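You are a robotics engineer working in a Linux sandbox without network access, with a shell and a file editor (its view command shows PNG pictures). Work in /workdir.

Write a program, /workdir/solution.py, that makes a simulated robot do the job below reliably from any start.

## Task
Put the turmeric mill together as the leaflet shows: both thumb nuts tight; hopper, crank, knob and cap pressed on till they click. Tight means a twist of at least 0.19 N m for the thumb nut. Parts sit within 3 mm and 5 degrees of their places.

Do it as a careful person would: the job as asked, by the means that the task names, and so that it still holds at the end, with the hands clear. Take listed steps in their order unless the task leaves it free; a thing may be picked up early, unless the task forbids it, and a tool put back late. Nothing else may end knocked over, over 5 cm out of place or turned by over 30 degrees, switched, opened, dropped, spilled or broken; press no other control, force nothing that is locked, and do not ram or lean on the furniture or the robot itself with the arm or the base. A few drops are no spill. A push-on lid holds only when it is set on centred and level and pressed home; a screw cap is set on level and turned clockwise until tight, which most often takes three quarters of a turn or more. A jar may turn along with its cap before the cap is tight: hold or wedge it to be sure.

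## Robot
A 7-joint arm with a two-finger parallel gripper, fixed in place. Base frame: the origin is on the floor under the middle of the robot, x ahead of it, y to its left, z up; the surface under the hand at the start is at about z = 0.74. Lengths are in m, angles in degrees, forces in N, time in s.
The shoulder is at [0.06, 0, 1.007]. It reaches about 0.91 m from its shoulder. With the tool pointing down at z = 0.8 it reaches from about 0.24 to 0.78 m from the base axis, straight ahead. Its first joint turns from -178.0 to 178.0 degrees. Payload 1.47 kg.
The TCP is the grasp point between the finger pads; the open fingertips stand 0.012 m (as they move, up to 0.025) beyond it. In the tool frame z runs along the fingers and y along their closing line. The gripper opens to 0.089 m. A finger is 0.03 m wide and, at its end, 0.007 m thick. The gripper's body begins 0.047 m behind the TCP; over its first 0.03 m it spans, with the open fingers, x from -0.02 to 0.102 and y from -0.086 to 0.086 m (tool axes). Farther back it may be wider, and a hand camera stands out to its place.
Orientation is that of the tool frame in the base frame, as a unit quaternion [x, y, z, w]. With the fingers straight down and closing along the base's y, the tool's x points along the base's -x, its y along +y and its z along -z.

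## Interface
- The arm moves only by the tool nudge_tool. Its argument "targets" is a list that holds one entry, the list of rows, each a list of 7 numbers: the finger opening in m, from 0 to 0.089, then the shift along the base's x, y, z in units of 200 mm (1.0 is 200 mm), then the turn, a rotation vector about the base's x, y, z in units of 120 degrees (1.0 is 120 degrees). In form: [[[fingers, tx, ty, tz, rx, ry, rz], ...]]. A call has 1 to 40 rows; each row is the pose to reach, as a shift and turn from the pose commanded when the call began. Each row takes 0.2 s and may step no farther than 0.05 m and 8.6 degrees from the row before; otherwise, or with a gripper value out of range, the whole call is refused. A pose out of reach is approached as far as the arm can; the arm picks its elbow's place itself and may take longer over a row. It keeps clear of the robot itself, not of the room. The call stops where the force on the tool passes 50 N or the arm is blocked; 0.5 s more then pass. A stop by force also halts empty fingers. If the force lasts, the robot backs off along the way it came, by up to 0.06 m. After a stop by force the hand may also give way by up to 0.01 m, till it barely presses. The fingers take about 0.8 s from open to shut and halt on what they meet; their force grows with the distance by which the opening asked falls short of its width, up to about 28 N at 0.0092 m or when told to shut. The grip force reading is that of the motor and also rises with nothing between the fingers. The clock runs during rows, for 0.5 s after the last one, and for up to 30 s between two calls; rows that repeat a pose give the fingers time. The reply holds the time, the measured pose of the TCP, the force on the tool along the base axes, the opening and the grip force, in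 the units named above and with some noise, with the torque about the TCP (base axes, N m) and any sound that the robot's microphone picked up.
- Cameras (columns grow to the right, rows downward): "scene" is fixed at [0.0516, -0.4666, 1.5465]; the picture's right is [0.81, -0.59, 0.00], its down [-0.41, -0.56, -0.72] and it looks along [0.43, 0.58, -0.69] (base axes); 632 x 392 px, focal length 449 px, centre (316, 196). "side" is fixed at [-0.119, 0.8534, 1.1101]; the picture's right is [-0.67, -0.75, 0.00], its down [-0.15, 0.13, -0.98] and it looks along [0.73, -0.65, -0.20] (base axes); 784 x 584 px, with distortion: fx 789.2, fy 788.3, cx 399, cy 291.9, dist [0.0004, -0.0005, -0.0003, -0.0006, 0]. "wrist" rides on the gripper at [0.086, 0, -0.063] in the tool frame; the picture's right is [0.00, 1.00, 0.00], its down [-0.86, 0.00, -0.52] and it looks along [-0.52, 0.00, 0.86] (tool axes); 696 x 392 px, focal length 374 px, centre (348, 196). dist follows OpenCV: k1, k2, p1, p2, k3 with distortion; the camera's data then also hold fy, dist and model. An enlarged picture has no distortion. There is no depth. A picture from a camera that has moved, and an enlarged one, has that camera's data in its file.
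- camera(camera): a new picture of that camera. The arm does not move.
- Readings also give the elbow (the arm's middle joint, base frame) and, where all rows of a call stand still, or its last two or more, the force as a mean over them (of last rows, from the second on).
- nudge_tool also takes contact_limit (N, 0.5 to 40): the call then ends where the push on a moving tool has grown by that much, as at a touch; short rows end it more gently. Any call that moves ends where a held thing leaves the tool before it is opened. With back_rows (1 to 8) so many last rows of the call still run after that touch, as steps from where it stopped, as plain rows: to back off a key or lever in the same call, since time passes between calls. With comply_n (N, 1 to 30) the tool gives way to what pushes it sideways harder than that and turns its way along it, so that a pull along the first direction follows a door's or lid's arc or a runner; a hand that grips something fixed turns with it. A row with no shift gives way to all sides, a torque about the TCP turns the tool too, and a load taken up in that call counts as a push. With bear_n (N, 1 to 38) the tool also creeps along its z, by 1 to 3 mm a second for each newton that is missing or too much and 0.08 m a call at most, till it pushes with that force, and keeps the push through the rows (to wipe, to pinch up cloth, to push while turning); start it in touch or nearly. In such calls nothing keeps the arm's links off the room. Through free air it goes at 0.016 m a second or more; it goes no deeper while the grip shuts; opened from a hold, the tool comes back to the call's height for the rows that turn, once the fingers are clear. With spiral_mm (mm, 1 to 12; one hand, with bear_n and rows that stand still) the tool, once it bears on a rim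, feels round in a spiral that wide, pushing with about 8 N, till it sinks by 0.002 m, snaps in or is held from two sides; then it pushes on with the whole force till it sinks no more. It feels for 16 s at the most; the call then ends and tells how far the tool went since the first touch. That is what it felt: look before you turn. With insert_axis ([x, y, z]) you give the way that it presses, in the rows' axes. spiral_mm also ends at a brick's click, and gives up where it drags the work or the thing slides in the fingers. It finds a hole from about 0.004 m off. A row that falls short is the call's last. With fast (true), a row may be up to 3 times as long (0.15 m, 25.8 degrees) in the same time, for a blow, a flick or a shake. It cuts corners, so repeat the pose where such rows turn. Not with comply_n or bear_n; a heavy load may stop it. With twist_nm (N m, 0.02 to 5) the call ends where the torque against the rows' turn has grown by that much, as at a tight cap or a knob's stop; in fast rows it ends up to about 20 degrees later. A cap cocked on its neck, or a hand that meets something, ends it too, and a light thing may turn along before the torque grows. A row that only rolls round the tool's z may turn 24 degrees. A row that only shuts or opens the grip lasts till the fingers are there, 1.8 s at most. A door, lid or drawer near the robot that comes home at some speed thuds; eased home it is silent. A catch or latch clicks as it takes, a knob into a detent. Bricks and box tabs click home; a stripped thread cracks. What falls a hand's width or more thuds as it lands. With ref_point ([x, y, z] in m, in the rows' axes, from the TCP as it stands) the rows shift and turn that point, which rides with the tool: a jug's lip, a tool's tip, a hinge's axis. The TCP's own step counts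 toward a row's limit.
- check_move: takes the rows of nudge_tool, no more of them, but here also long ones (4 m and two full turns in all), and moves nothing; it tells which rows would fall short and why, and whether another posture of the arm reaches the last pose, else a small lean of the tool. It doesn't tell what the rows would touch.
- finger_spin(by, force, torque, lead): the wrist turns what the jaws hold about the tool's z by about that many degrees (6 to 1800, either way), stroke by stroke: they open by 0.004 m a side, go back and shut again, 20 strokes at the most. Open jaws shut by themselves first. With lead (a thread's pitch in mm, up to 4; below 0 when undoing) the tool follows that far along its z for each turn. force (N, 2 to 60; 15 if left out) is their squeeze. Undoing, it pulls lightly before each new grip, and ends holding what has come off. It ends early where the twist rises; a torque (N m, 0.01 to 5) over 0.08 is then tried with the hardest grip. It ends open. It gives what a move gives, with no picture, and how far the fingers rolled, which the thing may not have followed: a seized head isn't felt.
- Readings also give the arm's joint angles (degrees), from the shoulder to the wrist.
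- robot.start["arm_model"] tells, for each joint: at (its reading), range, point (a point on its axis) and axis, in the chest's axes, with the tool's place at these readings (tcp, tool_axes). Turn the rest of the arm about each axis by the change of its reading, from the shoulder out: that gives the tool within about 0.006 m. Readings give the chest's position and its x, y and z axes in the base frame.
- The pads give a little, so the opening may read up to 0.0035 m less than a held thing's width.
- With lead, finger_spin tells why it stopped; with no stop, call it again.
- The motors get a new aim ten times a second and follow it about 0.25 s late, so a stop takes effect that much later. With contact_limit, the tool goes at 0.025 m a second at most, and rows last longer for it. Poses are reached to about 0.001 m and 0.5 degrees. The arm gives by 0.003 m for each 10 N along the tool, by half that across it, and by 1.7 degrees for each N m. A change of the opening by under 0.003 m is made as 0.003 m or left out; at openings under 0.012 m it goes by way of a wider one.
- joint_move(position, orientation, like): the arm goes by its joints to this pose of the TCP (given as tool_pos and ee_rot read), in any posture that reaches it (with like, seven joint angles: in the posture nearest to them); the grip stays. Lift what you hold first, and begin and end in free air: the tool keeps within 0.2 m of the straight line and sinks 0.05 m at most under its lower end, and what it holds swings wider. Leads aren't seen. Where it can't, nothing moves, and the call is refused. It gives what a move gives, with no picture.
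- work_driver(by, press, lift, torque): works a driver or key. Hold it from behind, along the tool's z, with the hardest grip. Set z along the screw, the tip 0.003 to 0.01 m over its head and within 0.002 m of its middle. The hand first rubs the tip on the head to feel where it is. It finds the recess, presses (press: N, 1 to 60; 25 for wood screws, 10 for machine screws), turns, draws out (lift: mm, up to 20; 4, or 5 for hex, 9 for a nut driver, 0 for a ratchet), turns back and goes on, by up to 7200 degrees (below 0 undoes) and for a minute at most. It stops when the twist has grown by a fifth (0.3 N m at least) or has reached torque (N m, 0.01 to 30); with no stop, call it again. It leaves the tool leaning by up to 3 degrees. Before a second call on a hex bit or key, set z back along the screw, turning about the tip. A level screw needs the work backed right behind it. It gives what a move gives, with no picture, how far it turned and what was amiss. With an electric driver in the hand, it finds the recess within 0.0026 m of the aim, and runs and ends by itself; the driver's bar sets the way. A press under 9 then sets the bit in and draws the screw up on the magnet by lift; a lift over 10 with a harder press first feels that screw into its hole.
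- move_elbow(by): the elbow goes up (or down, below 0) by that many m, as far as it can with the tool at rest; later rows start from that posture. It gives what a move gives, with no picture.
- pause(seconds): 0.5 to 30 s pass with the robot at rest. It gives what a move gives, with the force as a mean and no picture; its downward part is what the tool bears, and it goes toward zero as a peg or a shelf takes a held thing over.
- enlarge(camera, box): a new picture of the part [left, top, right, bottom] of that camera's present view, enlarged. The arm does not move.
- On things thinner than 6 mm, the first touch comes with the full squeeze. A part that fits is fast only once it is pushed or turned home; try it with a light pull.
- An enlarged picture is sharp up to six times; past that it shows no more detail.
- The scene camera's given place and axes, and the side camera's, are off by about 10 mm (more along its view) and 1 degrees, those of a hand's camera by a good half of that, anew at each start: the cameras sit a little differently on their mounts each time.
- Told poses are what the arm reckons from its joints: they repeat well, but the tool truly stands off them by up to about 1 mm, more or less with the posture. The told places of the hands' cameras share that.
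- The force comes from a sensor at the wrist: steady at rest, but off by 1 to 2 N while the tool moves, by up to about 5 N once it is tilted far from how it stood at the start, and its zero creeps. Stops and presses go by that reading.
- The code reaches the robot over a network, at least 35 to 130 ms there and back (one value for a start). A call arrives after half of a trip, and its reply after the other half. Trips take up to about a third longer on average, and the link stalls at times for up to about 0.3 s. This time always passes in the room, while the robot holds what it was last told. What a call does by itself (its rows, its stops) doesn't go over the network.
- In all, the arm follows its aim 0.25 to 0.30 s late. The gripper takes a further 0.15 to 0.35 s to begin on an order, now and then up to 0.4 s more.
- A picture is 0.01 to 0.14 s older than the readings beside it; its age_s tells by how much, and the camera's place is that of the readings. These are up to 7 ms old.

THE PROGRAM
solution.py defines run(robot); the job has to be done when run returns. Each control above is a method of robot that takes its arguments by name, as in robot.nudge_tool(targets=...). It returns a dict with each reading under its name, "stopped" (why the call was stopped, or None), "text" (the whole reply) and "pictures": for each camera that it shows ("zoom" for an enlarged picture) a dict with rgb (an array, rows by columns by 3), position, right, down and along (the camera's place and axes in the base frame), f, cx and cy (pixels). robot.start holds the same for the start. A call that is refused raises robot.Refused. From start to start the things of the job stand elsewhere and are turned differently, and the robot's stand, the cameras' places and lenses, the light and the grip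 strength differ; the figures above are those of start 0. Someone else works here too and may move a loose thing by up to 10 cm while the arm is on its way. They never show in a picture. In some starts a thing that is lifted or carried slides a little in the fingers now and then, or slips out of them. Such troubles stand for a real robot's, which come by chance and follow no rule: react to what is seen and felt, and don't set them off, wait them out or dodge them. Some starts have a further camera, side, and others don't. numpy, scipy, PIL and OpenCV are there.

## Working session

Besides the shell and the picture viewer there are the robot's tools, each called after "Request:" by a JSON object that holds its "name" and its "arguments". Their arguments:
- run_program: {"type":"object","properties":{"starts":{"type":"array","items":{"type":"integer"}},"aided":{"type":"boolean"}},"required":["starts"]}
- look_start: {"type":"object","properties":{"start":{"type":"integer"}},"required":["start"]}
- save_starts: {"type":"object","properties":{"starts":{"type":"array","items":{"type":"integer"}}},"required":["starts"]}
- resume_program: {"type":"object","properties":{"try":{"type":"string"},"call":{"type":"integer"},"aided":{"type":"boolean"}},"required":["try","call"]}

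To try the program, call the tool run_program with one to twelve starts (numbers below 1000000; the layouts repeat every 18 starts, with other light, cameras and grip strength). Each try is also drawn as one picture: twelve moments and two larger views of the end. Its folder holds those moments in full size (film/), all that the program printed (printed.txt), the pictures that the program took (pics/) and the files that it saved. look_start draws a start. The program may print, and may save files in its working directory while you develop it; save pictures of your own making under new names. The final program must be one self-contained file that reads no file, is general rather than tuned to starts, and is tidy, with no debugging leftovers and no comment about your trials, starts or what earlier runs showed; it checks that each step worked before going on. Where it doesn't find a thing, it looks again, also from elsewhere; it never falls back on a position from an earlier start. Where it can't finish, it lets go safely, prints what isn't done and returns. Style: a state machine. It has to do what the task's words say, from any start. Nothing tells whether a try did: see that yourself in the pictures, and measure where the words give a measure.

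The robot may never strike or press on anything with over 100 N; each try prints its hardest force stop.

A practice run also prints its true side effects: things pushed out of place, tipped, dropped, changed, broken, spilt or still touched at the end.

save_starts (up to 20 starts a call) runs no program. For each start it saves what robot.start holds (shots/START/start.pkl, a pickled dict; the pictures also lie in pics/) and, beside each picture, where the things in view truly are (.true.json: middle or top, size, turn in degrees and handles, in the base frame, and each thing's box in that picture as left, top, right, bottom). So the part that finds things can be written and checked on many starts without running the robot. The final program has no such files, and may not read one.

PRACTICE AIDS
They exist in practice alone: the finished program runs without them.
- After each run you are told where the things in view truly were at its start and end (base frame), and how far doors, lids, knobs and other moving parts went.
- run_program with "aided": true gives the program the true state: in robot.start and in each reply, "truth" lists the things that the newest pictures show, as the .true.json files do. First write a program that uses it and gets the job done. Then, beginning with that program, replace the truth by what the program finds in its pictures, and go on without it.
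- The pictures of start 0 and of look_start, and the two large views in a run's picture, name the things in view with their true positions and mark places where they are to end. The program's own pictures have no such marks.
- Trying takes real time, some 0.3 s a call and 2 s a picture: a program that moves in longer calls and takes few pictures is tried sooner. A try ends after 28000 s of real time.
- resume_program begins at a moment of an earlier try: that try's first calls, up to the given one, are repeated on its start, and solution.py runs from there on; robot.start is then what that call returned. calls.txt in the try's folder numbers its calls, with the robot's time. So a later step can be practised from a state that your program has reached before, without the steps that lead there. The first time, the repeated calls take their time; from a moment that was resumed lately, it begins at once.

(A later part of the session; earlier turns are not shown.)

```bash
cd /workdir && cat dev/p4_arm.py
```

```text
# ---------------------------------------------------------------- the arm

FINGERS_DOWN = np.diag([-1.0, 1.0, -1.0])


def tool_attitude(yaw, lean=0.0):
    """Fingers down with the camera toward yaw + 180; a positive lean lifts the camera's side."""
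    return turn([0, 0, yaw]) @ turn([0, lean, 0]) @ FINGERS_DOWN


def tip_length(opening):
    """How far the fingertips stand beyond the TCP."""
    return math.sqrt(0.055 ** 2 - (opening / 2 - 0.009) ** 2) - 0.030


def tilt_and_yaw(R):
    """Splits a tool attitude into a turn about the vertical and a tilt that follows it."""
    hinge = np.cross(-UP, R[:, 2])
    tilt = unit(hinge) * angle_between(-UP, R[:, 2])
    return tilt, heading((turn(-tilt) @ R @ FINGERS_DOWN)[:, 0])


class Kinematics:
    """Tells which poses the arm reaches, and where its links then are."""

    def __init__(self, start):
        model = start["arm_model"]
        chest = np.array(start["chest position"])
        self.at = np.radians(model["at"])
        self.low, self.high = np.radians(model["range"]).T
        self.points = np.array(model["point"]) + chest
        self.axes = unit(np.array(model["axis"]))
        self.tool = Pose(model["tcp"] + chest, Rotation.from_matrix(np.array(model["tool_axes"]).T).as_matrix())
        self.shoulder = self.points[1]

    def forward(self, q):
        """The tool's pose, and a point and the axis of each joint."""
        turns = Rotation.from_rotvec(self.axes * (q - self.at)[:, None]).as_matrix()
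        R, t = np.eye(3), np.zeros(3)
        points, axes = np.empty((7, 3)), np.empty((7, 3))
        for k in range(7):
            points[k], axes[k] = R @ self.points[k] + t, R @ self.axes[k]
            R = R @ turns[k]
            t = points[k] - R @ self.points[k]
        return Pose(t, R) @ self.tool, points, axes

    def solve(self, goal):
        """Joint angles in degrees with the elbow up, or None where the pose is out of reach."""
        wrist = goal.p - 0.247 * goal.axis - self.shoulder
        if not 0.2 < np.linalg.norm(wrist) < 0.73:
            return None
        azimuth = heading(wrist)
        q = np.radians([azimuth, 10, 0, 90, 0, 75, wrap(azimuth - 180 - tilt_and_yaw(goal.R)[1])])
        moving = [0, 1, 3, 4, 5, 6]
        for _ in range(25):
            pose, points, axes = self.forward(q)
            miss = np.r_[goal.p - pose.p, 0.2 * np.radians(turn_vector(goal.R @ pose.R.T))]
            if np.linalg.norm(miss) < 0.3 * MM:
                q[6] = wrap(q[6], 2 * np.pi)
                inside = ((q > self.low + 0.03) & (q < self.high - 0.03)).all()
                return np.degrees(q) if inside and q[3] < math.radians(170) else None
            J = np.vstack([np.cross(axes, pose.p - points).T, 0.2 * axes.T])[:, moving]
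            step = np.linalg.solve(J.T @ J + 1e-5 * np.eye(6), J.T @ miss)
            q[moving] += step * min(1.0, 0.5 / np.abs(step).max())
        return None

    def links(self, joints):
        """Points along the forearm and the wrist."""
        pose, points, axes = self.forward(np.radians(joints))
        bend = points[4] + axes[4] * np.dot(points[3] - points[4], axes[4])
        chain = [points[3], bend, points[4], points[6] - 0.097 * pose.axis, points[6]]
        return np.vstack([line_points(a, b, 0.025)[0] for a, b in zip(chain, chain[1:])])


class Arm:
    """Moves and pictures. Rows count from the pose last commanded, which is kept as aim."""

    def __init__(self, robot):
        self.robot = robot
        self.reading = robot.start
        self.opening = WIDE_OPEN
        self.kinematics = Kinematics(robot.start)
        self.mount = Pose()
        self.offsets = []
        self.sounds = ""
        self.lens = self.view(robot.start["pictures"]["wrist"])
        self.aim = self.pose

    @property
    def read_pose(self):
        return Pose(self.reading["tool_pos"], Rotation.from_quat(self.reading["ee_rot"]).as_matrix())

    @property
    def pose(self):
        """The tool's pose, without the steady offset between its reading and the camera's."""
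        offset = np.median(self.offsets, 0)
        return self.read_pose.shifted(offset[:3]).turned(offset[3:])

    @property
    def joints(self):
        return np.array(self.reading["joint angles"])

    @property
    def width(self):
        return self.reading["grip_width"]

    @property
    def force(self):
        return np.array(self.reading["wrist_force"])

    @property
    def hand_camera(self):
        """The camera's pose in the tool's frame."""
        return TOLD_CAMERA @ self.mount

    def call(self, control, aim=None, **arguments):
        """Runs a control that should end at aim. Returns why it stopped, if it did."""
        self.reading = getattr(self.robot, control)(**arguments)
        self.sounds += self.reading.get("heard") or ""
        stopped = self.reading["stopped"]
        give = (4 + 0.9 * np.linalg.norm(self.force)) * MM
        self.aim = self.pose if aim is None or stopped or self.pose.gap(aim)[0] > give else aim
        return stopped

    def send(self, poses, **options):
        """Runs through the poses, one a row."""
        for first in range(0, len(poses), 40):
            batch, origin = poses[first:first + 40], self.aim
            rows = [[self.opening, *(pose.p - origin.p) / 0.2, *turn_vector(pose.R @ origin.R.T) / 120] for pose in batch]
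            aim = None if "bear_n" in options else batch[-1]
            if self.call("nudge_tool", aim, targets=[np.array(rows).tolist()], **options) or self.aim is not aim:
                break
        return self.reading["stopped"]

    def line(self, goal, step=0.03, rest=1, **options):
        """Goes straight to a pose."""
        return self.send(straight(self.aim, goal, step) + [goal] * rest, **options)

    def shift(self, by, **options):
        return self.line(self.aim.shifted(by), **options)

    def stand(self, rows=2, **options):
        return self.send([self.aim] * rows, **options)

    def set_opening(self, opening):
        self.opening = float(np.clip(opening, 0.0, WIDE_OPEN))
        self.stand(2)

    def raise_elbow(self):
        """Rows that turn the hand far let the elbow sink to one side. This puts it up again, with the tool at rest."""
        shoulder, upper_arm = np.radians(self.joints[1:3])
        return abs(math.sin(shoulder) * math.sin(upper_arm)) > 0.2 and self.call("move_elbow", self.aim, by=0.2)

    def swing(self, goal, joints):
        """Goes to a pose by the joints, in free air. Where that is refused, rows follow the same way."""
        offset = np.median(self.offsets, 0)
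        told = goal.shifted(-offset[:3]).turned(-offset[3:])
        try:
            return self.call("joint_move", goal, position=told.p.tolist(), like=joints.tolist(),
                             orientation=Rotation.from_matrix(told.R).as_quat().tolist())
        except self.robot.Refused:
            marks = [self.kinematics.forward(q)[0] for q in np.radians(np.linspace(self.joints, joints, 12)[1:-1])]
            return self.send([pose for a, b in zip([self.aim, *marks], [*marks, goal]) for pose in straight(a, b, 0.03)])

    def view(self, picture):
        view, read = View(picture, self.mount, self.width), self.read_pose
        self.offsets.append(np.r_[view.tool.p - read.p, turn_vector(view.tool.R @ read.R.T)])
        return view

    def look(self, point=None, span=None):
        """A picture from the hand; with a point, enlarged so that it is span high there."""
        if point is not None:
            Q = (self.pose @ self.hand_camera).inner(point)
            half = max(self.lens.f * span / Q[2] / 2, self.lens.extent[1] / 12) * self.lens.extent / self.lens.extent[1]
            if half[1] < 0.45 * self.lens.extent[1]:
                middle = np.clip(self.lens.centre + self.lens.f * Q[:2] / Q[2], half, self.lens.extent - half)
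                frame = [int(round(edge)) for edge in (*(middle - half), *(middle + half))]
                return self.view(self.robot.enlarge(camera="wrist", box=frame)["pictures"]["zoom"])
        return self.view(self.robot.camera(camera="wrist")["pictures"]["wrist"])

    def facing(self, point, distance, R, row=0.0):
        """The tool pose from which the camera sees a point; row is its angle below the picture's middle."""
        sight = distance * np.array([0, math.sin(math.radians(row)), math.cos(math.radians(row))])
        return Pose(point - R @ self.hand_camera.outer(sight), R)


def straight(start, goal, step):
    distance, angle = start.gap(goal)
    count = max(1, math.ceil(distance / step), math.ceil(angle / 8))
    return [start.towards(goal, k / count) for k in range(1, count + 1)]
```

```bash
cd /workdir && cat dev/p5_plan.py
```

```text
# ---------------------------------------------------------------- planning moves and grips

ALL_LEANS = range(-40, 60, 5)


def hand_boxes(opening):
    """The hand as boxes in the tool's frame, for its half with positive y: low corner, high corner."""
    tip, gap = tip_length(opening) / MM, opening / 2 / MM
    return MM * np.array([[-15, gap, tip - 8, 15, gap + 7, tip],
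                          [-15, gap, tip - 38, 15, gap + 13, tip - 8],
                          [-15, 14, -50, 15, gap + 42, tip - 38],
                          [-20, -50, -77, 20, 50, tip - 72],
                          [-38, -55, -150, 38, 55, -72],
                          [-56, -30, -130, 0, 30, -78],
                          [20, -16, -120, 102, 16, -47]])


def finger_shape(opening):
    x0, y0, _, x1, y1, _ = hand_boxes(opening)[1] / MM
    tip = tip_length(opening) / MM
    return Shape(box(x0, x1, y0 - 0.5, y1, -50, tip), box(x0, x1, -y1, 0.5 - y0, -50, tip))


def lowest(boxes, tool):
    """The height of each box's lowest corner."""
    middle, half = (boxes[:, :3] + boxes[:, 3:]) / 2, (boxes[:, 3:] - boxes[:, :3]) / 2
    up = tool.R[2]
    return tool.p[2] + middle @ [up[0], -abs(up[1]), up[2]] - half @ np.abs(up)


def box_gap(boxes, Q):
    """The least distance between boxes and points, up to 0.05 m; negative for a point inside."""
    outside = np.maximum(boxes[:, None, :3] - Q, Q - boxes[:, None, 3:])
    return (np.linalg.norm(np.maximum(outside, 0), axis=2) + np.minimum(outside.max(2), 0)).min(initial=0.05)


def room(boxes, tool, points):
    """The least distance between the hand and the points."""
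    Q = tool.inner(points)
    Q = Q[(np.abs(Q) < [0.16, 0.14, 0.2]).all(1)]
    Q[:, 1] = np.abs(Q[:, 1])
    return box_gap(boxes, Q)


def clearance(tool, boxes, points, load):
    """How near the hand and its load (a shape and its pose in the hand, or None) come to the points or the table."""
    gap = min(room(boxes, tool, points), lowest(boxes, tool).min() - TABLE_Z)
    if load:
        shape, pose = load[0], tool @ load[1]
        gap = min(gap, box_gap(np.r_[shape.low, shape.high][None], pose.inner(points)),
                  pose.outer(shape.hull)[:, 2].min() - TABLE_Z)
    return gap


def shaft_free(leg, boxes, points, load):
    """Whether nothing hangs in a way that leads up through these poses. It may start in a narrow place."""
    margin = min(clearance(leg[0], boxes, points, load) - MM, MM)
    return all(clearance(pose, boxes, points, load) > margin for a, b in zip(leg, leg[1:]) for pose in straight(a, b, 0.012))


def walls_about(part, points):
    """Those of the points that a part can run into as it slides."""
    return cKDTree(points[points[:, 2] > part.points[:, 2].min() + 2 * MM])


class Setback(Exception):
    """A step that did not go as planned."""


def unhindered(stopped):
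    """Makes a setback of a stop in free air."""
    if stopped:
        raise Setback(f"the arm was stopped on its way ({stopped})")


def grip_pose(point, width, dip, R, offset):
    """The tool's pose with the point between the pads and the fingertips' lowest corner dip below it.

    The more the hand leans, the nearer to that corner the point has to lie.
    """
    slope = R[2, 0]
    least = 15 * MM - (dip + 0.5 * MM * R[2, 2]) / max(abs(slope), 0.01)
    aside = np.clip(15 * slope + offset, -10, 10) * MM
    if least > 0:
        aside = math.copysign(max(aside * np.sign(slope), least), slope)
    depth = (dip + aside * slope - 15 * MM * abs(slope)) / -R[2, 2]
    return Pose(point + R @ [aside, 0, depth - tip_length(width)], R)


def spanning(part, yaw):
    """The hold across a part's middle for a hand with this yaw."""
    return Hold(tuple(part.shape.middle / MM), np.ptp(part.points @ level(yaw + 90)) / MM, 6)


def closings(part, holds):
    """The holds on a part as it rests, each with the hand's yaws at which the jaws close about level on it.

    Given no holds, the jaws take a lying part roughly, from any side.
    """
    if part.rolled:
        return [(part.kind.bar_holds[int(part.tilt > 135)], (part.pose.yaw, part.pose.yaw + 180))]
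    if abs(part.pose.axis[2]) > 0.9:
        return [(hold, part.pose.yaw + np.arange(hold.spin, hold.spin + 360, hold.step)) for hold in holds]
    if not holds:
        return [(spanning(part, yaw), (yaw, yaw + 180)) for yaw in range(0, 180, 15) if spanning(part, yaw).width < 45]
    along = heading(part.pose.axis)
    spin = heading(part.pose.R.T @ level(along + 90)) - 90
    across = [(hold, (along, along + 180)) for hold in holds if abs(wrap(spin - hold.spin, hold.step)) < 16]
    ends = spanning(part, along + 90)
    by_ends = ends.width < 70 and part.kind.period < 180 and abs(part.pose.axis[2]) < 0.3
    return across + [(ends, (along - 90, along + 90))] * int(by_ends)


def squared(pose, point, jaws):
    """The pose into which jaws that shut along this line turn a part which tilts toward one of them."""
    slant = 90 - angle_between(pose.axis, jaws)
    return pose.turned(slant * unit(np.cross(jaws, pose.axis)), point) if abs(slant) < 45 else pose


@dataclass
class Grip:
    """One way to take a part, in its frame: the tool as it comes down, the tool once the jaws are shut, and the point."""
    approach: Pose
    tool: Pose
    point: np.ndarray
    width: float
    opening: float
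    lean: float
    cost: float

    def on(self, part):
        """The tool's pose at a part that rests."""
        return part.pose @ self.approach

    def leans_for(self, tilt, short=0):
        """The hand's leans at which the part's axis has this tilt (None: the one it had when it was taken).

        They may lie beyond the hand's range by short.
        """
        axis = tool_attitude(0, self.lean) @ self.tool.R[2]
        if tilt is None:
            return [self.lean]
        now = math.degrees(math.atan2(axis[0], axis[2]))
        leans = {round(self.lean + wrap(side * tilt - now), 1) for side in (-1, 1)}
        return [lean for lean in leans if -50 - short < lean < 60 + short and abs(axis[1]) < 0.3]


class Planner:
    """Finds postures, grips and ways that keep the arm clear of given points.

    The wrist is kept bent: when it is about straight, the arm takes postures and ways that cannot be foreseen.
    """

    LINK_RADIUS = 0.055
    LEAST_BEND = 8

    def __init__(self, arm):
        self.arm, self.kinematics = arm, arm.kinematics
        self.failed = []

    def link_room(self, joints, points):
        links = self.kinematics.links(joints)
        gap = cdist(links, points[::3]).min(initial=1.0)
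        return min(gap, links[:, 2].min() - TABLE_Z) - self.LINK_RADIUS

    def posture(self, tool, boxes, points, margin):
        """Joint angles for a pose in which all stays clear, or None."""
        if lowest(boxes[2:], tool).min() < TABLE_Z + 6 * MM or room(boxes, tool, points) < margin:
            return None
        joints = self.kinematics.solve(tool)
        if joints is None or joints[5] < self.LEAST_BEND or self.link_room(joints, points) < 0.01:
            return None
        return joints

    def ascent(self, tool, height):
        """Poses from this one up to a height, drawn in toward the shoulder as far as reach asks; or None."""
        inward = unit((self.kinematics.shoulder - tool.p) * [1, 1, 0])
        poses, drawn = [tool], 0.0
        for rise in np.linspace(0, height - tool.p[2], 1 + max(0, math.ceil((height - tool.p[2]) / 0.03)))[1:]:
            while self.kinematics.solve(tool.shifted(rise * UP + drawn * inward)) is None:
                drawn += 0.01
                if drawn > rise / 2:
                    return None
            poses.append(tool.shifted(rise * UP + drawn * inward))
        return poses

    def strain(self, tool, opening, points, rise):
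        """How awkward it is to come straight down to a pose, with a halt at rise above it; None where the arm cannot."""
        boxes = hand_boxes(opening)
        joints = self.posture(tool, boxes, points, 2 * MM)
        above = None if joints is None else self.kinematics.solve(tool.shifted(rise * UP))
        if above is None or abs(above[6] - joints[6]) > 90 or above[5] < self.LEAST_BEND:
            return None
        gap = min(room(boxes, tool.shifted(height * UP), points) for height in np.arange(0, max(rise, 0.18), 0.015))
        if gap < 2 * MM:
            return None
        return abs(joints[6]) / 150 + (max(joints[3] - 140, 0) + max(20 - joints[5], 0)) / 20 + 12 * MM / min(gap, 0.03)

    def grips(self, part, holds, leans, points, offsets=(0,)):
        """The ways in which the hand can take a part, the easiest first. An offset (mm) takes it by the pads' edge."""
        found = []
        for hold, yaws in closings(part, holds):
            point, width, askew = np.array(hold.point) * MM, hold.width * MM, math.radians(abs(hold.askew))
            if askew and cdist([part.middle], points).min() < part.shape.size / 2 + 5 * MM:
                continue
            span = width / math.cos(askew) + 0.03 * math.tan(askew)
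            dip = min(hold.dip * MM, part.pose.outer(point)[2] - part.points[:, 2].min() - 1.5 * MM)
            for yaw, lean, offset in itertools.product(yaws, leans, offsets):
                spot = part.pose.outer(point)
                tool = grip_pose(spot, width, dip, tool_attitude(yaw, lean), offset)
                if room(hand_boxes(width)[3:], tool, part.points) < 3 * MM:
                    continue
                approach, held = tool.turned(hold.askew * UP, spot), squared(part.pose, spot, tool.R[:, 1])
                cost = abs(lean) / 10 + held.gap(part.pose)[1] / 5 + 3 * (hold is not part.kind.holds[0])
                cost += 5 * sum(approach.near(bad, 0.008, 25) for bad in self.failed)
                for spare, narrow in ((16 * MM, 0), (8 * MM, 1)):
                    grip = Grip(part.pose.inverse() @ approach, held.inverse() @ tool, point, width,
                                min(span + spare, WIDE_OPEN), lean, cost + narrow)
                    strain = self.strain(approach, grip.opening, points, hover_height(part, tool))
                    if strain is not None:
                        grip.cost += strain
                        found.append(grip)
                        if strain < 2.5:
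                            break
        return sorted(found, key=lambda grip: grip.cost)

    def way_out(self, part, points):
        """The level shift that best brings the fingers and the part in them out from under what hangs low over them."""
        tool, boxes, top = self.arm.aim, hand_boxes(self.arm.width), part.points[:, 2].max()
        roof = points[(points[:, 2] > top - 2 * MM) & (points[:, 2] < top + 0.06)]
        plan, walls = cKDTree(roof[:, :2]), walls_about(part, points)

        def shaft(shift):
            gaps = [room(boxes[:2], tool.shifted(shift + rise * UP), roof) for rise in np.arange(0, 0.05, 0.005)]
            return min(*gaps, plan.query((part.points + shift)[:, :2])[0].min())

        def ease(shift):
            gaps = [min(room(boxes, tool.shifted(step), points), walls.query(part.points + step)[0].min(), 3 * MM)
                    for step in np.linspace(0.1, 1, 10)[:, None] * shift]
            return np.mean(gaps) + min(gaps) - np.linalg.norm(shift) / 50

        if shaft(np.zeros(3)) > 1.5 * MM:
            return np.zeros(3)
        shifts = [length * level(angle) for length in (0.01, 0.02, 0.03, 0.04) for angle in range(0, 360, 10)]
        return max((shift for shift in shifts if shaft(shift) > 4 * MM), key=ease, default=np.zeros(3))

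    def pusher(self, part, shift, points):
        """The pose behind a part from which the shut fingers can push it by this shift, or None."""
        heights = part.points[:, 2].min() + 6 * MM, part.points[:, 2].max() - MM
        crowd = np.vstack([points, part.points])
        for z, lean, side in itertools.product(heights, sorted(ALL_LEANS[::2], key=abs), (90, 270, 0, 180)):
            tool = grip_pose(np.array([*part.middle[:2], z]), 0, 3 * MM, tool_attitude(heading(shift) + side, lean), 0)
            while room(hand_boxes(0), tool, part.points) < 3 * MM:
                tool = tool.shifted(-1.5 * MM * unit(shift))
            if not any(tool.near(bad, 0.008, 25) for bad in self.failed) and all(
                    self.strain(tool.shifted(gone * shift), 0, near, 0.04) is not None
                    for gone, near in ((0, crowd), (1, points), (0.5, points))):
                return tool
        return None

    def push(self, part, points):
        """A way to push a part to where the jaws can take it: the pose to start from and the shift; or None."""
        walls = walls_about(part, points)
        for shift in (length * level(angle) for length in (0.025, 0.05) for angle in range(0, 360, 15)):
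            stages = [part.at(part.pose.shifted(gone * (shift - 3 * MM * unit(shift)))) for gone in np.linspace(0, 1, 9)]
            gaps = [walls.query(stage.points[::3])[0].min() for stage in stages]
            tool = self.pusher(part, shift, points) if min(gaps) > min(gaps[0], 3 * MM) - MM else None
            if tool and self.grips(stages[-1], part.kind.holds, ALL_LEANS[::2], points):
                return tool, shift
        return None

    def set_fingers(self, opening, points):
        """Opens or shuts the empty hand, once it has risen far enough for the fingers to meet nothing."""
        arm, before = self.arm, self.arm.opening
        sweep = np.vstack([hand_boxes(width)[:3] for width in np.linspace(before, opening, 8)])
        rise = next((z for z in np.arange(0, 0.1, 0.01) if room(sweep, arm.aim.shifted(z * UP), points) > 0.01), 0.1)
        if rise:
            arm.shift(rise * UP)
        arm.set_opening(opening)
        if arm.width > opening + 4.5 * MM:
            arm.set_opening(before)
            raise Setback("the fingers met something as they shut")

    def swing_room(self, start, end, boxes, points, load):
        count = 2 + int(np.abs((end - start) * [1, 1, 1, 1, 0.5, 0.5, 0.25]).max() / 1.5)
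        least = 1.0
        for joints in np.linspace(start, end, count):
            tool = self.kinematics.forward(np.radians(joints))[0]
            least = min(least, clearance(tool, boxes, points, load), self.link_room(joints, points))
        return least

    def crossing(self, goal, boxes, points, load):
        """The lowest roomy way to a pose: its room, the poses up from here and from there, and the posture over there."""
        arm, ways = self.arm, []
        for height in min(arm.aim.p[2], goal.p[2]) + np.arange(0, 0.34, 0.03):
            up, down = self.ascent(arm.aim, height), self.ascent(goal, height)
            if up and down and all(shaft_free(leg, boxes, points, load) for leg in (up, down)):
                start, end = self.kinematics.solve(up[-1]) if up[1:] else arm.joints, self.kinematics.solve(down[-1])
                if end is not None:
                    gaps = [clearance(pose, boxes, points, load) for leg in (up, down) for pose in leg
                            if np.linalg.norm((pose.p - leg[0].p)[:2]) > 0]
                    ways.append((min([self.swing_room(start, end, boxes, points, load), *gaps]), up, down, end))
                    if ways[-1][0] > 0.03:
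                        break
        if all(way[0] < 0.008 for way in ways):
            raise Setback("no clear way for the arm")
        return max(ways[::-1], key=lambda way: way[0])

    def travel(self, goal, boxes, points, load=None):
        """Takes the tool to a pose: up as far as needed, across by the joints as they then stand, and down."""
        arm = self.arm
        for _ in range(3):
            gap, up, down, end = self.crossing(goal, boxes, points, load)
            unhindered((up[1:] and arm.send(up[1:])) or arm.raise_elbow())
            if self.swing_room(arm.joints, end, boxes, points, load) > 0.7 * min(gap, 0.03):
                unhindered(arm.swing(down[-1], end) or arm.send([*down[::-1], goal]))
                return
        raise Setback("no clear way for the arm")

    def routes(self, start, goal, points):
        """Corners of ways between two places: up, across by way of a bend, up or down, and across again.

        Those come first that stay low, over bare table and on this side of the goal, where a fall does the least harm.
        """
        routes = []
        for z in start[2] + np.array([0, 0.03, 0.07, 0.12]):
            around = [goal + reach * level(angle) for reach in (0.11, 0.15) for angle in range(0, 360, 30)]
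            for stage in around if goal[2] > z + 0.03 else [goal]:
                for aside in (0, 0.06, -0.06, 0.14, -0.14, 0.24, -0.24):
                    bend = (start + stage) / 2 + aside * level(heading(stage - start) + 90)
                    routes.append([start, *([x, y, z] for x, y, _ in (start, bend, stage)), stage, goal])
        routes = np.array(routes)
        legs = np.diff(routes, axis=1)
        marks = routes[:, :-1, None] + legs[:, :, None] * np.linspace(0.05, 0.95, 8)[:, None]
        crowded = ramp(cKDTree(points[::3, :2]).query(marks[..., :2])[0], 0.06, 0.02)
        behind = ramp((marks - goal) @ level(heading(goal - self.kinematics.shoulder)), 0.02, 0.07)
        harm = ((marks[..., 2] - TABLE_Z) * (1 + 3 * crowded + 2 * behind)).mean(2) * np.linalg.norm(legs, axis=2)
        return routes[np.argsort(harm.sum(1))]

    def rows_along(self, corners, start, goal):
        """Poses along a route. The hand turns on the way across, in the sense that its last joint allows."""
        yaws = [tilt_and_yaw(pose.R)[1] for pose in (start, goal)]
        middles = [heading(pose.p - self.kinematics.shoulder) - 180 for pose in (start, goal)]
        first, last = (middle + wrap(yaw - middle) for yaw, middle in zip(yaws, middles))
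        tilt = turn_vector(turn([0, 0, first - last]) @ goal.R @ start.R.T)
        lengths = np.linalg.norm(np.diff(corners, axis=0), axis=1)
        shares = [0, 0, (lengths[1] + MM) / (lengths[1] + lengths[2] + 2 * MM), 1, 1, 1]
        rows = []
        for k, length in enumerate(lengths):
            angle = (shares[k + 1] - shares[k]) * (abs(last - first) + np.linalg.norm(tilt))
            count = math.ceil(max(length / 0.025, angle / 8))
            for gone in [*np.linspace(0, 1, count + 1)[1:], 1] if count else []:
                share = shares[k] + gone * (shares[k + 1] - shares[k])
                rows.append(Pose(corners[k] + gone * (corners[k + 1] - corners[k]),
                                 turn([0, 0, share * (last - first)]) @ turn(share * tilt) @ start.R))
        return rows

    def passable(self, rows, boxes, points, load):
        """Whether the arm can follow the rows with everything clear. It may start and end in a narrow place."""
        ends = [(pose.p, clearance(pose, boxes, points, load) - MM) for pose in (self.arm.aim, rows[-1])]
        for pose in rows:
            margin = min(0.012, *(gap + max(np.linalg.norm(pose.p - p) - 0.07, 0) / 4 for p, gap in ends))
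            if clearance(pose, boxes, points, load) < margin:
                return False
        before, bend = self.arm.joints, min(self.arm.joints[5], self.LEAST_BEND) - 3
        for pose in rows:
            joints = self.kinematics.solve(pose)
            if joints is None or abs(joints[6] - before[6]) > 90 or joints[5] < bend or self.link_room(joints, points) < 0.01:
                return False
            before = joints
        return True

    def convey(self, goal, boxes, points, load):
        """Takes the tool and its load to a pose by the safest route that is open, else high over everything."""
        arm = self.arm
        for corners in self.routes(arm.aim.p, goal.p, points)[:400]:
            rows = self.rows_along(corners, arm.aim, goal)
            if self.passable(rows, boxes, points, load):
                unhindered(arm.send(rows))
                break
        if not arm.aim.near(goal, MM, 1):
            self.travel(goal, boxes, points, load)


def hover_height(part, tool):
    """How far above its grip the hand stops to look at a part."""
    return part.points[:, 2].max() + 0.03 - lowest(hand_boxes(0.04), tool).min()
```

```bash
cd /workdir && cat dev/p6_bench.py
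```

```text
# ---------------------------------------------------------------- what is where

# Points of the table that the hand looks at, each with the hand's yaw and lean.
OVERVIEWS = [(0.5, 0.38, -160, 20), (0.76, 0.36, -160, 40), (0.78, 0.03, -180, 40),
             (0.76, -0.28, -200, 40), (0.5, -0.26, -200, 20), (0.5, 0.06, -180, 20)]
OTHER_OVERVIEWS = [(0.42, -0.38, -110, 15), (0.7, -0.42, -110, 25), (0.72, -0.05, -110, 20), (0.44, -0.05, -90, 15),
                   (0.44, 0.18, -270, 15), (0.74, 0.18, -250, 20), (0.66, 0.48, -240, 25), (0.4, 0.48, -240, 15)]


def on_bench(point):
    return 0.2 < point[0] < 1.0 and abs(point[1]) < 0.68


def overlap(a, b):
    """Whether two things would fill the same part of the table."""
    if np.linalg.norm((a.middle - b.middle)[:2]) > a.shape.size + b.shape.size:
        return False
    plans = [cv2.convexHull(np.float32(thing.points[:, :2] / MM)) for thing in (a, b)]
    return cv2.intersectConvexConvex(*plans)[0] > 0.25 * min(cv2.contourArea(plan) for plan in plans)


class Bench:
    """Keeps track of the mill and of the things around it."""

    LEAST_SCORE = 0.25
    SURE_SCORE = 0.62

    def __init__(self, arm, planner):
        self.arm, self.planner = arm, planner
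        self.things = []
        self.mill = None
        self.surveyed = False
        self.table_z = TABLE_Z
        self.table_shade = None
        self.clutter = np.empty((0, 3))
        self.wanted = Counter([HOLDER, *(job.kind for job in JOBS)])
        self.mistaken = []
        self.fallen = set()

    def points(self, *but):
        """Points on everything that the arm has to keep clear of."""
        return np.vstack([self.clutter] + [thing.points for thing in self.things if thing not in but])

    def screens(self, views, *but):
        """What may hide a thing in the views."""
        return [(thing.shape, thing.pose) for thing in self.things
                if thing not in but and any(view.shows(view.project(thing.points[::10])).any() for view in views)]

    def loose(self, kind):
        """The loose things of a kind, the surest first."""
        return sorted((thing for thing in self.things if thing.kind is kind and thing.loose), key=lambda t: -t.trust)

    def fitted(self, kind):
        return next(thing for thing in self.things if thing.kind is kind and not thing.loose)

    def nearest(self, part):
        """The loose thing of a part's kind that lies where the part lay, or None."""
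        return next((thing for thing in self.loose(part.kind) if thing is part or overlap(thing, part)), None)

    def seat(self, job):
        """A part's place on the mill. That of the knob goes round with the crank."""
        if job.kind is KNOB:
            crank = self.fitted(CRANK).pose
            return upright([*crank.outer([PIN_X * MM, 0, 0])[:2], self.table_z + job.seat[2] * MM], self.mill.pose.yaw)
        return self.mill.pose @ Pose(np.array(job.seat) * MM)

    def finder(self, view):
        screens = [(thing.shape, thing.pose) for thing in self.things if not thing.loose]
        return Finder(view, self.table_shade, self.table_z, screens)

    def stand_off(self, point, distance, attitudes, row=-6.0):
        """Takes the empty hand to the first of the attitudes from which it sees a point. Tells if there was one."""
        boxes, points = hand_boxes(self.arm.opening), self.points()
        for yaw, lean in attitudes:
            tool = self.arm.facing(point, distance, tool_attitude(yaw, lean), row)
            if self.planner.posture(tool, boxes, points, 0.02) is not None:
                self.planner.travel(tool, boxes, points)
                return True
        return False

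    def overview(self, stations):
        """Pictures of the table from high up."""
        self.planner.set_fingers(WIDE_OPEN, self.points())
        return [self.arm.look() for x, y, yaw, lean in stations
                if self.stand_off(np.array([x, y, self.table_z]), 0.43, [(yaw, lean), (yaw, lean + 10)], row=0)]

    def survey(self):
        """Finds the mill, the leaflet and the parts, and measures how the hand camera sits."""
        views, found = [], []
        for stations in (OVERVIEWS, OTHER_OVERVIEWS):
            views += self.overview(stations)
            self.table_shade = np.median(np.vstack([shades(view)[60:260:4, 150:550:4].reshape(-1, 3) for view in views]), 0)
            found = [claim for view in views for claim in
                     self.finder(view).search(MILL.shape, MILL.colour, Pose(), range(-146, -33, 8), on_bench)]
            if any(score > self.LEAST_SCORE for score, _ in found):
                break
        else:
            raise Setback("the mill is not to be seen")
        self.mill = Thing(MILL, max(found, key=lambda claim: claim[0])[1], loose=False)
        self.things = [self.mill]
        self.find_leaflet(views)
        self.calibrate()
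        self.find_leaflet(views)
        self.take_stock(views)
        self.find_clutter(views)
        self.surveyed = True

    def find_leaflet(self, views):
        """The leaflet is known by its picture of the mill from above."""
        self.things = [thing for thing in self.things if thing.kind is not LEAFLET]
        found = [(0.0, None)]
        for finder in map(self.finder, views):
            for score, pose in finder.search(LEAFLET_PLAN, LEAFLET.colour, LEAFLET_STANCE, range(-138, -41, 8), on_bench):
                if score > 0.1:
                    found.append(fit([finder.view], LEAFLET.shape, pose, (20, 20, 0, 0, 0, 10), (12, 8, 5, 3, 2),
                                     finder.screens)[::-1])
        support, pose = max(found, key=lambda claim: claim[0])
        if support > 0.4:
            self.things.append(Thing(LEAFLET, pose, support, loose=False))

    def follow_leaflet(self, views):
        """Notes it if the leaflet has been pushed a little."""
        for leaflet in [thing for thing in self.things if thing.kind is LEAFLET]:
            shape, was, screens = leaflet.shape, leaflet.pose, self.screens(views, leaflet)
            views = [view for view in views if Outline(view, shape, was, screens).share > 0.3][:2]
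            enough = max(fit(views, shape, was, (1, 1, 0, 0, 0, 0), (1,), screens)[1] + 0.15, 0.5)
            if views and enough < 0.7:
                starts = [was.shifted(back * MM * level(was.yaw + 90)).turned(angle * UP)
                          for back in (0, 7, 14, 21) for angle in (-3, -1.5, 0, 1.5, 3)]
                fits = [fit(views, shape, pose, (10, 10, 0, 0, 0, 3), (5, 4, 3, 2, 1), screens) for pose in starts]
                leaflet.pose = max([(was, enough), *fits], key=lambda result: result[1])[0]

    def calibrate(self):
        """Looks at the mill from all round, and finds the camera's mount with which these views agree."""
        arm, mill, views, sightings = self.arm, self.mill, [], []
        for yaw, lean in ((-90, 0), (-130, 35), (-180, 5), (-230, 35), (-270, 0), (-180, 45)):
            if self.stand_off(mill.pose.outer([0, 0, 0.06]), 0.3, [(yaw, lean + more) for more in (0, 10, -15)]):
                views.append(arm.look())
                finder = Finder(views[-1], self.table_shade, self.table_z)
                found = finder.search(MILL.shape, MILL.colour, Pose(), mill.pose.yaw + np.arange(-3, 4, 3),
                                      lambda point: np.linalg.norm((point - mill.middle)[:2]) < 0.07)
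                pose = max(found, key=lambda claim: claim[0], default=(0, mill.pose))[1]
                pose, support = fit(views[-1:], MILL.shape, pose, (10, 10, 10, 1, 1, 2), (6, 5, 4, 3, 2, 1.5, 1, 0.7),
                                    finder.screens)
                if support > 0.45:
                    sightings.append((views[-1].told, views[-1].camera.inverse() @ pose))
        if len(sightings) < 3:
            raise Setback("the mill is not plain enough in the pictures")

        def placed(x):
            return Pose(x[:3] * MM, turn(x[3:6])), upright(mill.pose.p + x[6:9] * MM, mill.pose.yaw + x[9])

        def misses(x):
            mount, pose = placed(x)
            marks = MILL.shape.hull[::400]
            gaps = [(told @ mount @ seen).outer(marks) - pose.outer(marks) for told, seen in sightings]
            return np.r_[np.ravel(gaps) / MM, x[:3] / 10, x[3:6], x[8] / 2]

        mount, pose = placed(least_squares(misses, np.zeros(10), loss="soft_l1").x)
        arm.mount.p, arm.mount.R = mount.p, mount.R
        mill.pose, mill.score = fit(views, MILL.shape, pose, (2, 2, 1, 0, 0, 1), (2, 1.2, 0.7, 0.5), mount=arm.mount)
        self.table_z = mill.pose.p[2]
        if mill.score < 0.4:
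            raise Setback("the views of the mill do not agree")

    def claims(self, finder, kind, tilts, spins=(0,), within=on_bench):
        """Yields every thing of a kind that a view might show with one of these tilts and spins about its axis."""
        for tilt in tilts:
            yaws = range(0, (kind.period if tilt % 180 == 0 else 360) or 1, 10)
            for spin in spins if tilt % 180 else (0,):
                for score, pose in finder.search(kind.shape, kind.colour, kind.stance(tilt, spin), yaws, within):
                    yield Thing(kind, pose, score)

    def tilts(self, kind):
        """The tilts with which a kind may rest on the bare table."""
        return kind.tilts if kind in self.fallen else () if kind is SPINDLE else kind.tilts[:1]

    def doubtful(self, claim):
        """Whether a claim lies among clutter, or where a like one has proved wrong."""
        like = [thing.points for thing in self.mistaken if thing.kind is claim.kind and abs(thing.tilt - claim.tilt) < 20]
        return cdist([claim.middle[:2]], np.vstack([self.clutter, *like])[:, :2]).min(initial=1.0) < 0.015

    def confirm(self, thing, finders):
        """Judges a known thing anew. It takes a near view to rule it out; a studied one is left to its edges."""
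        finders = [finder for finder in finders
                   if Outline(finder.view, thing.shape, thing.pose, self.screens([finder.view], thing)).share > 0.75]
        if finders:
            score, pose = max((finder.judge(thing.shape, thing.kind.colour, thing.pose, thing.turns) for finder in finders),
                              key=lambda verdict: verdict[0])
            near = any(finder.view.pixel_size(thing.middle) < 0.7 * MM for finder in finders)
            if score > self.LEAST_SCORE or near and not thing.studied:
                thing.score, thing.pose = score, pose
            else:
                thing.score = min(thing.score, 0.4)

    def agreeing(self, claims, known):
        """The claims that go together best: no two meet, and only the surest may be more than are wanted."""
        worth = {claim: (claim.trust + 0.1 * (claim in known)) ** 3 for claim in claims
                 if claim.score > self.LEAST_SCORE and (claim.leaning or not overlap(claim, self.mill))}

        @lru_cache(maxsize=None)
        def meet(a, b):
            return (a.kind is b.kind or not (a.leaning or b.leaning)) and overlap(a, b)

        def taken(chosen, first, surplus_score):
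            for claim in sorted(worth, key=lambda thing: (thing.kind is not first, -worth[thing])):
                surplus = sum(thing.kind is claim.kind for thing in chosen) >= self.wanted[claim.kind]
                if (claim.score > surplus_score or not surplus) and not any(meet(claim, thing) for thing in chosen):
                    chosen.append(claim)
            return chosen

        choices = [taken([], first, math.inf) for first in (None, *+self.wanted)]
        return taken(max(choices, key=lambda chosen: sum(map(worth.get, chosen))), None, self.SURE_SCORE)

    def take_stock(self, views, picky=True):
        """Brings the loose things up to date."""
        self.follow_leaflet(views)
        finders = [self.finder(view) for view in views]
        known = [thing for thing in self.things if thing.loose and not self.in_holder(thing)]
        spindles = [thing for thing in self.things if self.in_holder(thing)]
        for thing in known:
            self.confirm(thing, finders)
        claims = [claim for finder in finders for kind in +self.wanted
                  for claim in self.claims(finder, kind, self.tilts(kind))
                  if claim.score > self.SURE_SCORE or not (picky and self.doubtful(claim))]
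        self.things = [thing for thing in self.things if not thing.loose]
        for thing in self.agreeing(known + claims, known):
            self.things.append(thing)
            self.clutter = self.clutter[cdist(self.clutter[:, :2], thing.points[::8, :2]).min(1) > 0.025]
        if self.wanted[SPINDLE]:
            for holder in self.loose(HOLDER):
                self.look_into(holder, views, spindles)

    def look_into(self, holder, views, known):
        """Notes the spindle if it stands in the holder."""
        pose, screens = upright(holder.pose.p + 4 * MM * UP), self.screens(views)
        spindle = next((thing for thing in known if thing.pose.gap(pose)[0] < 4 * MM), Thing(SPINDLE, pose, 0))
        scores = [fit([view], SPINDLE.shape, pose, (2, 2, 0, 1, 1, 0), screens=screens)[1] for view in views
                  if Outline(view, SPINDLE.shape, pose, screens).share > 0.65]
        spindle.score = max(scores, default=spindle.score)
        if spindle.score > 0.35:
            self.things.append(spindle)

    def in_holder(self, thing):
        return thing.kind is SPINDLE and thing.loose and thing.tilt < 20 and thing.pose.p[2] > self.table_z + 2 * MM

    def find_clutter(self, views):
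        """Marks the room that is taken up by things which are no part of the job."""
        steps = np.arange(0.25, 1.0, 0.012), np.arange(-0.75, 0.75, 0.012), self.table_z + np.arange(0.01, 0.13, 0.02)
        grid = np.stack(np.meshgrid(*steps, indexing="ij"), -1)
        seen, filled = np.zeros(grid.shape[:3], bool), np.ones(grid.shape[:3], bool)
        for finder in map(self.finder, views):
            odd = np.uint8((finder.strength > 0.25) | (np.abs(finder.contrast) > 0.3))
            odd = widened(cv2.morphologyEx(odd, cv2.MORPH_OPEN, np.ones((3, 3))), 6)
            pixels = finder.view.project(grid)
            shown = finder.view.shows(pixels) & (finder.view.sample(finder.free, pixels) > 0.5)
            seen |= shown
            filled &= ~shown | (finder.view.sample(odd, pixels) > 0)
        filled[:, :, 0] &= seen[:, :, 0]
        points = grid[np.logical_and.accumulate(filled, 2)]
        self.clutter = points[cdist(points[:, :2], self.points()[::8, :2]).min(1) > 0.06]

    def searches(self, point):
        """Yields ever more views: those at hand, of the table about a point from three sides, and of all of it."""
        if point is not None:
            yield []
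            self.planner.set_fingers(WIDE_OPEN, self.points())
            point = np.array([point[0], point[1], self.table_z])
            outward = heading(point - self.arm.kinematics.shoulder) - 180
            for side in (0, 80, -80):
                if self.stand_off(point, 0.36, [(outward + side, lean) for lean in (20, 35, 45)]):
                    yield [self.arm.look()]
        yield self.overview(OVERVIEWS)
        yield self.overview(OTHER_OVERVIEWS)

    def view_of(self, part, side):
        """An enlarged picture of a part on the mill, from the near side, the far side or the front."""
        yaws = sorted((self.mill.pose.yaw + yaw for yaw in (0, 180)),
                      key=lambda yaw: abs(wrap(yaw - tilt_and_yaw(self.arm.aim.R)[1])))
        leans = (15,) if part.kind in (SPACER, CONE_BURR) else (-15, 0) if part.pose.p[2] > self.table_z + 0.13 else (0,)
        attitudes = list(itertools.product((yaws, yaws[::-1], [self.mill.pose.yaw - 90, *yaws])[side], leans))
        if not any(self.stand_off(part.middle, distance, attitudes) for distance in (0.2, 0.26, 0.33)):
            raise Setback(f"the {part.kind.name} cannot be looked at")
        return self.arm.look(part.middle, 1.2 * part.shape.size + 0.03)

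    def locate(self, part, views, backs):
        """Fits a part on the mill, from so many mm back on its way in. Returns its pose and support."""
        slack = (3, 3, 3 * (len(views) > 1), 0.5, 0.5, 2 * part.turns)
        out = -self.mill.pose.R[:, 1] if part.kind is SCOOP else UP
        fits = [fit(views, part.shape, part.pose.shifted(back * MM * out), slack, screens=self.screens(views, part),
                    pivot=np.zeros(3)) for back in backs]
        return max(fits, key=lambda result: result[1] - min(20 * result[0].gap(part.pose)[0], 0.15))

    def measure(self, part, short):
        """Where a part sits on the mill, up to so many mm short of its seat; None if it is not to be made out.

        One view will do if it shows the part in its seat. Otherwise more are taken, which tell its height too.
        """
        views, enough = [self.view_of(part, 0)], min(part.kind.plain, 0.55)
        pose, support = self.locate(part, views, [0])
        if support > enough and pose.gap(part.pose)[0] < 1.5 * MM:
            return pose
        for side in (1, 2):
            views.append(self.view_of(part, side))
            pose, support = self.locate(part, views, np.arange(0, short + 4, 4))
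            if support > enough:
                return pose
        return None

    def sway(self, peg, top, load):
        """How far a peg's top stands from its place; nothing if it is not plain to see."""
        view = self.arm.look(top - 0.01 * UP, 0.06)
        screens = [*self.screens([view], self.fitted(peg.owner)), load]
        found = [(0.5, 0, np.zeros(3))]
        for x, y in itertools.product(np.arange(-peg.play, peg.play + 1, 2.5) * MM, repeat=2):
            pose, support = fit([view], peg.shape, Pose(top + [x, y, 0]), (2, 2, 0, 0, 0, 0), (2, 1.2, 0.7, 0.5), screens)
            if support > 0.5 and Outline(view, peg.shape, pose, screens).share > 0.55:
                found.append((support - 8 * np.linalg.norm(pose.p - top), len(found), pose.p - top))
        return max(found)[2]

    def follow_crank(self, part):
        """Finds where on its circle the crank, or the knob on it, stands. Tells whether it was seen."""
        view, axis = self.view_of(part, 0), self.mill.pose.p
        for angles in (range(-6, 7, 3), range(-45, 46, 3), range(-180, 180, 3)):
            screens = self.screens([view], part, self.fitted(CRANK))
            poses = [part.pose.turned(angle * UP, axis) for angle in angles]
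            fits = [fit([view], part.shape, pose, (2, 2, 0, 0, 0, 2 * part.turns), screens=screens) for pose in poses
                    if Outline(view, part.shape, pose, screens).share > 0.5]
            pose, support = max(fits, key=lambda result: result[1], default=(None, 0))
            if support > 0.52:
                part.pose = pose
                return True
            view = self.arm.look()
        return False

    def close_views(self, thing):
        """Enlarged pictures of a thing on the table, from two sides and from as near as there is room."""
        outward, views = heading(thing.middle - self.arm.kinematics.shoulder) - 180, {}
        self.planner.set_fingers(WIDE_OPEN, self.points())
        for distance, side in itertools.product((0.17, 0.25, 0.33), (45, -45, 135, -135, 0)):
            attitudes = [(outward + side, lean) for lean in (0, 15, 30, 45)]
            if len(views) < 2 and side not in views and self.stand_off(thing.middle, distance + 1.2 * thing.shape.size,
                                                                       attitudes):
                view = self.arm.look(thing.middle, 1.5 * thing.shape.size + 0.03)
                if Outline(view, thing.shape, thing.pose, self.screens([view], thing)).share > 0.5:
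                    views[side] = view
        return list(views.values())

    def likeliest(self, thing, views, tilts, spins=(0,), free=False):
        """The best fit of a thing near its place, resting on the table or else free: its likeness and pose."""
        shape, screens, fits = thing.shape, self.screens(views, thing), []
        claims = [claim for finder in map(self.finder, views) for claim in self.claims(
            finder, thing.kind, tilts, spins, lambda spot: math.dist(spot, thing.middle) < 0.7 * shape.size + 0.01)]
        if thing.kind is SPINDLE:
            claims += [claim.at(claim.pose @ Pose(2 * shape.middle, turn([180, 0, 0]))) for claim in claims]
        for claim in (thing, *claims):
            slack = (5, 5, 4, 6, 6, 8) if free else (5, 5, 0.3, 0, 0, 8 * claim.turns)
            pose = fit(views, shape, claim.pose, slack, (6, 4, 3, 3, 2, 1.2, 0.7, 0.5), screens)[0]
            fits.append((likeness(views, shape, pose, screens) if views else 0.0, pose))
        return max(fits, key=lambda result: result[0])

    def settle(self, thing, views):
        """Settles how a fallen part rests: on the table, or leaning on something. Returns its likeness."""
        kind = thing.kind
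        merit, thing.pose = self.likeliest(thing, views, kind.tilts)
        any_way = range(0, 181, 10 if kind is SPINDLE else 20), range(0, kind.period or 1, 90)
        for enough, tilts, spins in ((0.6, kind.tilts, (0,)), (0.33, *any_way)):
            if merit < enough and len(views) > 1:
                free, pose = self.likeliest(thing, views, tilts, spins, free=True)
                if free > merit + 0.08:
                    merit, thing.pose = free, pose
        gap = thing.points[:, 2].min() - self.table_z
        thing.pose = thing.pose.shifted(max(-gap, 0) * UP)
        thing.leaning = bool(gap > 3 * MM or min(abs(thing.tilt - tilt) for tilt in kind.tilts) > 4)
        if not thing.leaning:
            tilt = min(kind.tilts, key=lambda tilt: abs(thing.tilt - tilt))
            R = turn((tilt - thing.tilt) * unit(np.cross(UP, thing.pose.axis))) @ thing.pose.R
            thing.pose = resting(thing.shape, R, np.array([*thing.middle[:2], self.table_z]))
        return merit

    def study(self, thing):
        """Looks closely at what may be a fallen part. Returns its likeness."""
        merit = self.settle(thing, self.close_views(thing))
        thing.score, thing.studied = max(merit, 0.45), True
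        return merit

    def trace(self, kind, views):
        """Studies the faint signs of a missing part, which may lie on or against something. Tells if it is found."""
        alike = [thing for thing in self.things if thing.loose and thing.kind.colour == kind.colour and thing.score > 0.5]
        signs = [claim for view in views for claim in self.claims(self.finder(view), kind, range(0, 181, 45))]
        for _ in range(3):
            signs = [sign for sign in signs if sign.score > 0.12 and not any(overlap(sign, thing) for thing in alike)]
            if signs:
                sign = max(signs, key=lambda claim: claim.score - 0.3 * self.doubtful(claim))
                alike.append(sign.at(sign.pose))
                if self.study(sign) > 0.3:
                    self.things.append(sign)
                    return True
        return False

    def examine(self, thing):
        """Fits a thing at rest in an enlarged picture. Returns the share of its edges that is seen."""
        view = self.arm.look(thing.middle, 1.3 * thing.shape.size + 0.02)
        tip = 2 * self.in_holder(thing)
        thing.pose, support = fit([view], thing.shape, thing.pose, (5, 5, 0.3, tip, tip, 5 * thing.turns),
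                                  screens=self.screens([view], thing))
        return support

    def free_spots(self, part, points):
        """Places within easy reach where a part can be put down, the nearest first."""
        lane = self.mill.pose.outer([[0, y, 0] for y in np.arange(-0.16, 0, 0.01)])[:, :2]
        spots = np.array([self.arm.kinematics.shoulder * [1, 1, 0] + self.table_z * UP + reach * level(angle)
                          for reach in np.arange(0.38, 0.62, 0.03) for angle in range(-45, 46, 3)])
        gaps = cdist(spots[:, :2], np.vstack([points[::2, :2], lane])).min(1) - part.shape.size / 2
        order = np.argsort(np.linalg.norm(spots - part.middle, axis=1) - 6 * np.minimum(gaps, 0.07))
        chosen = []
        for spot in spots[order][gaps[order] > 0.025]:
            if all(np.linalg.norm(spot - other) > 0.06 for other in chosen):
                chosen.append(spot)
        return chosen[:4]
```

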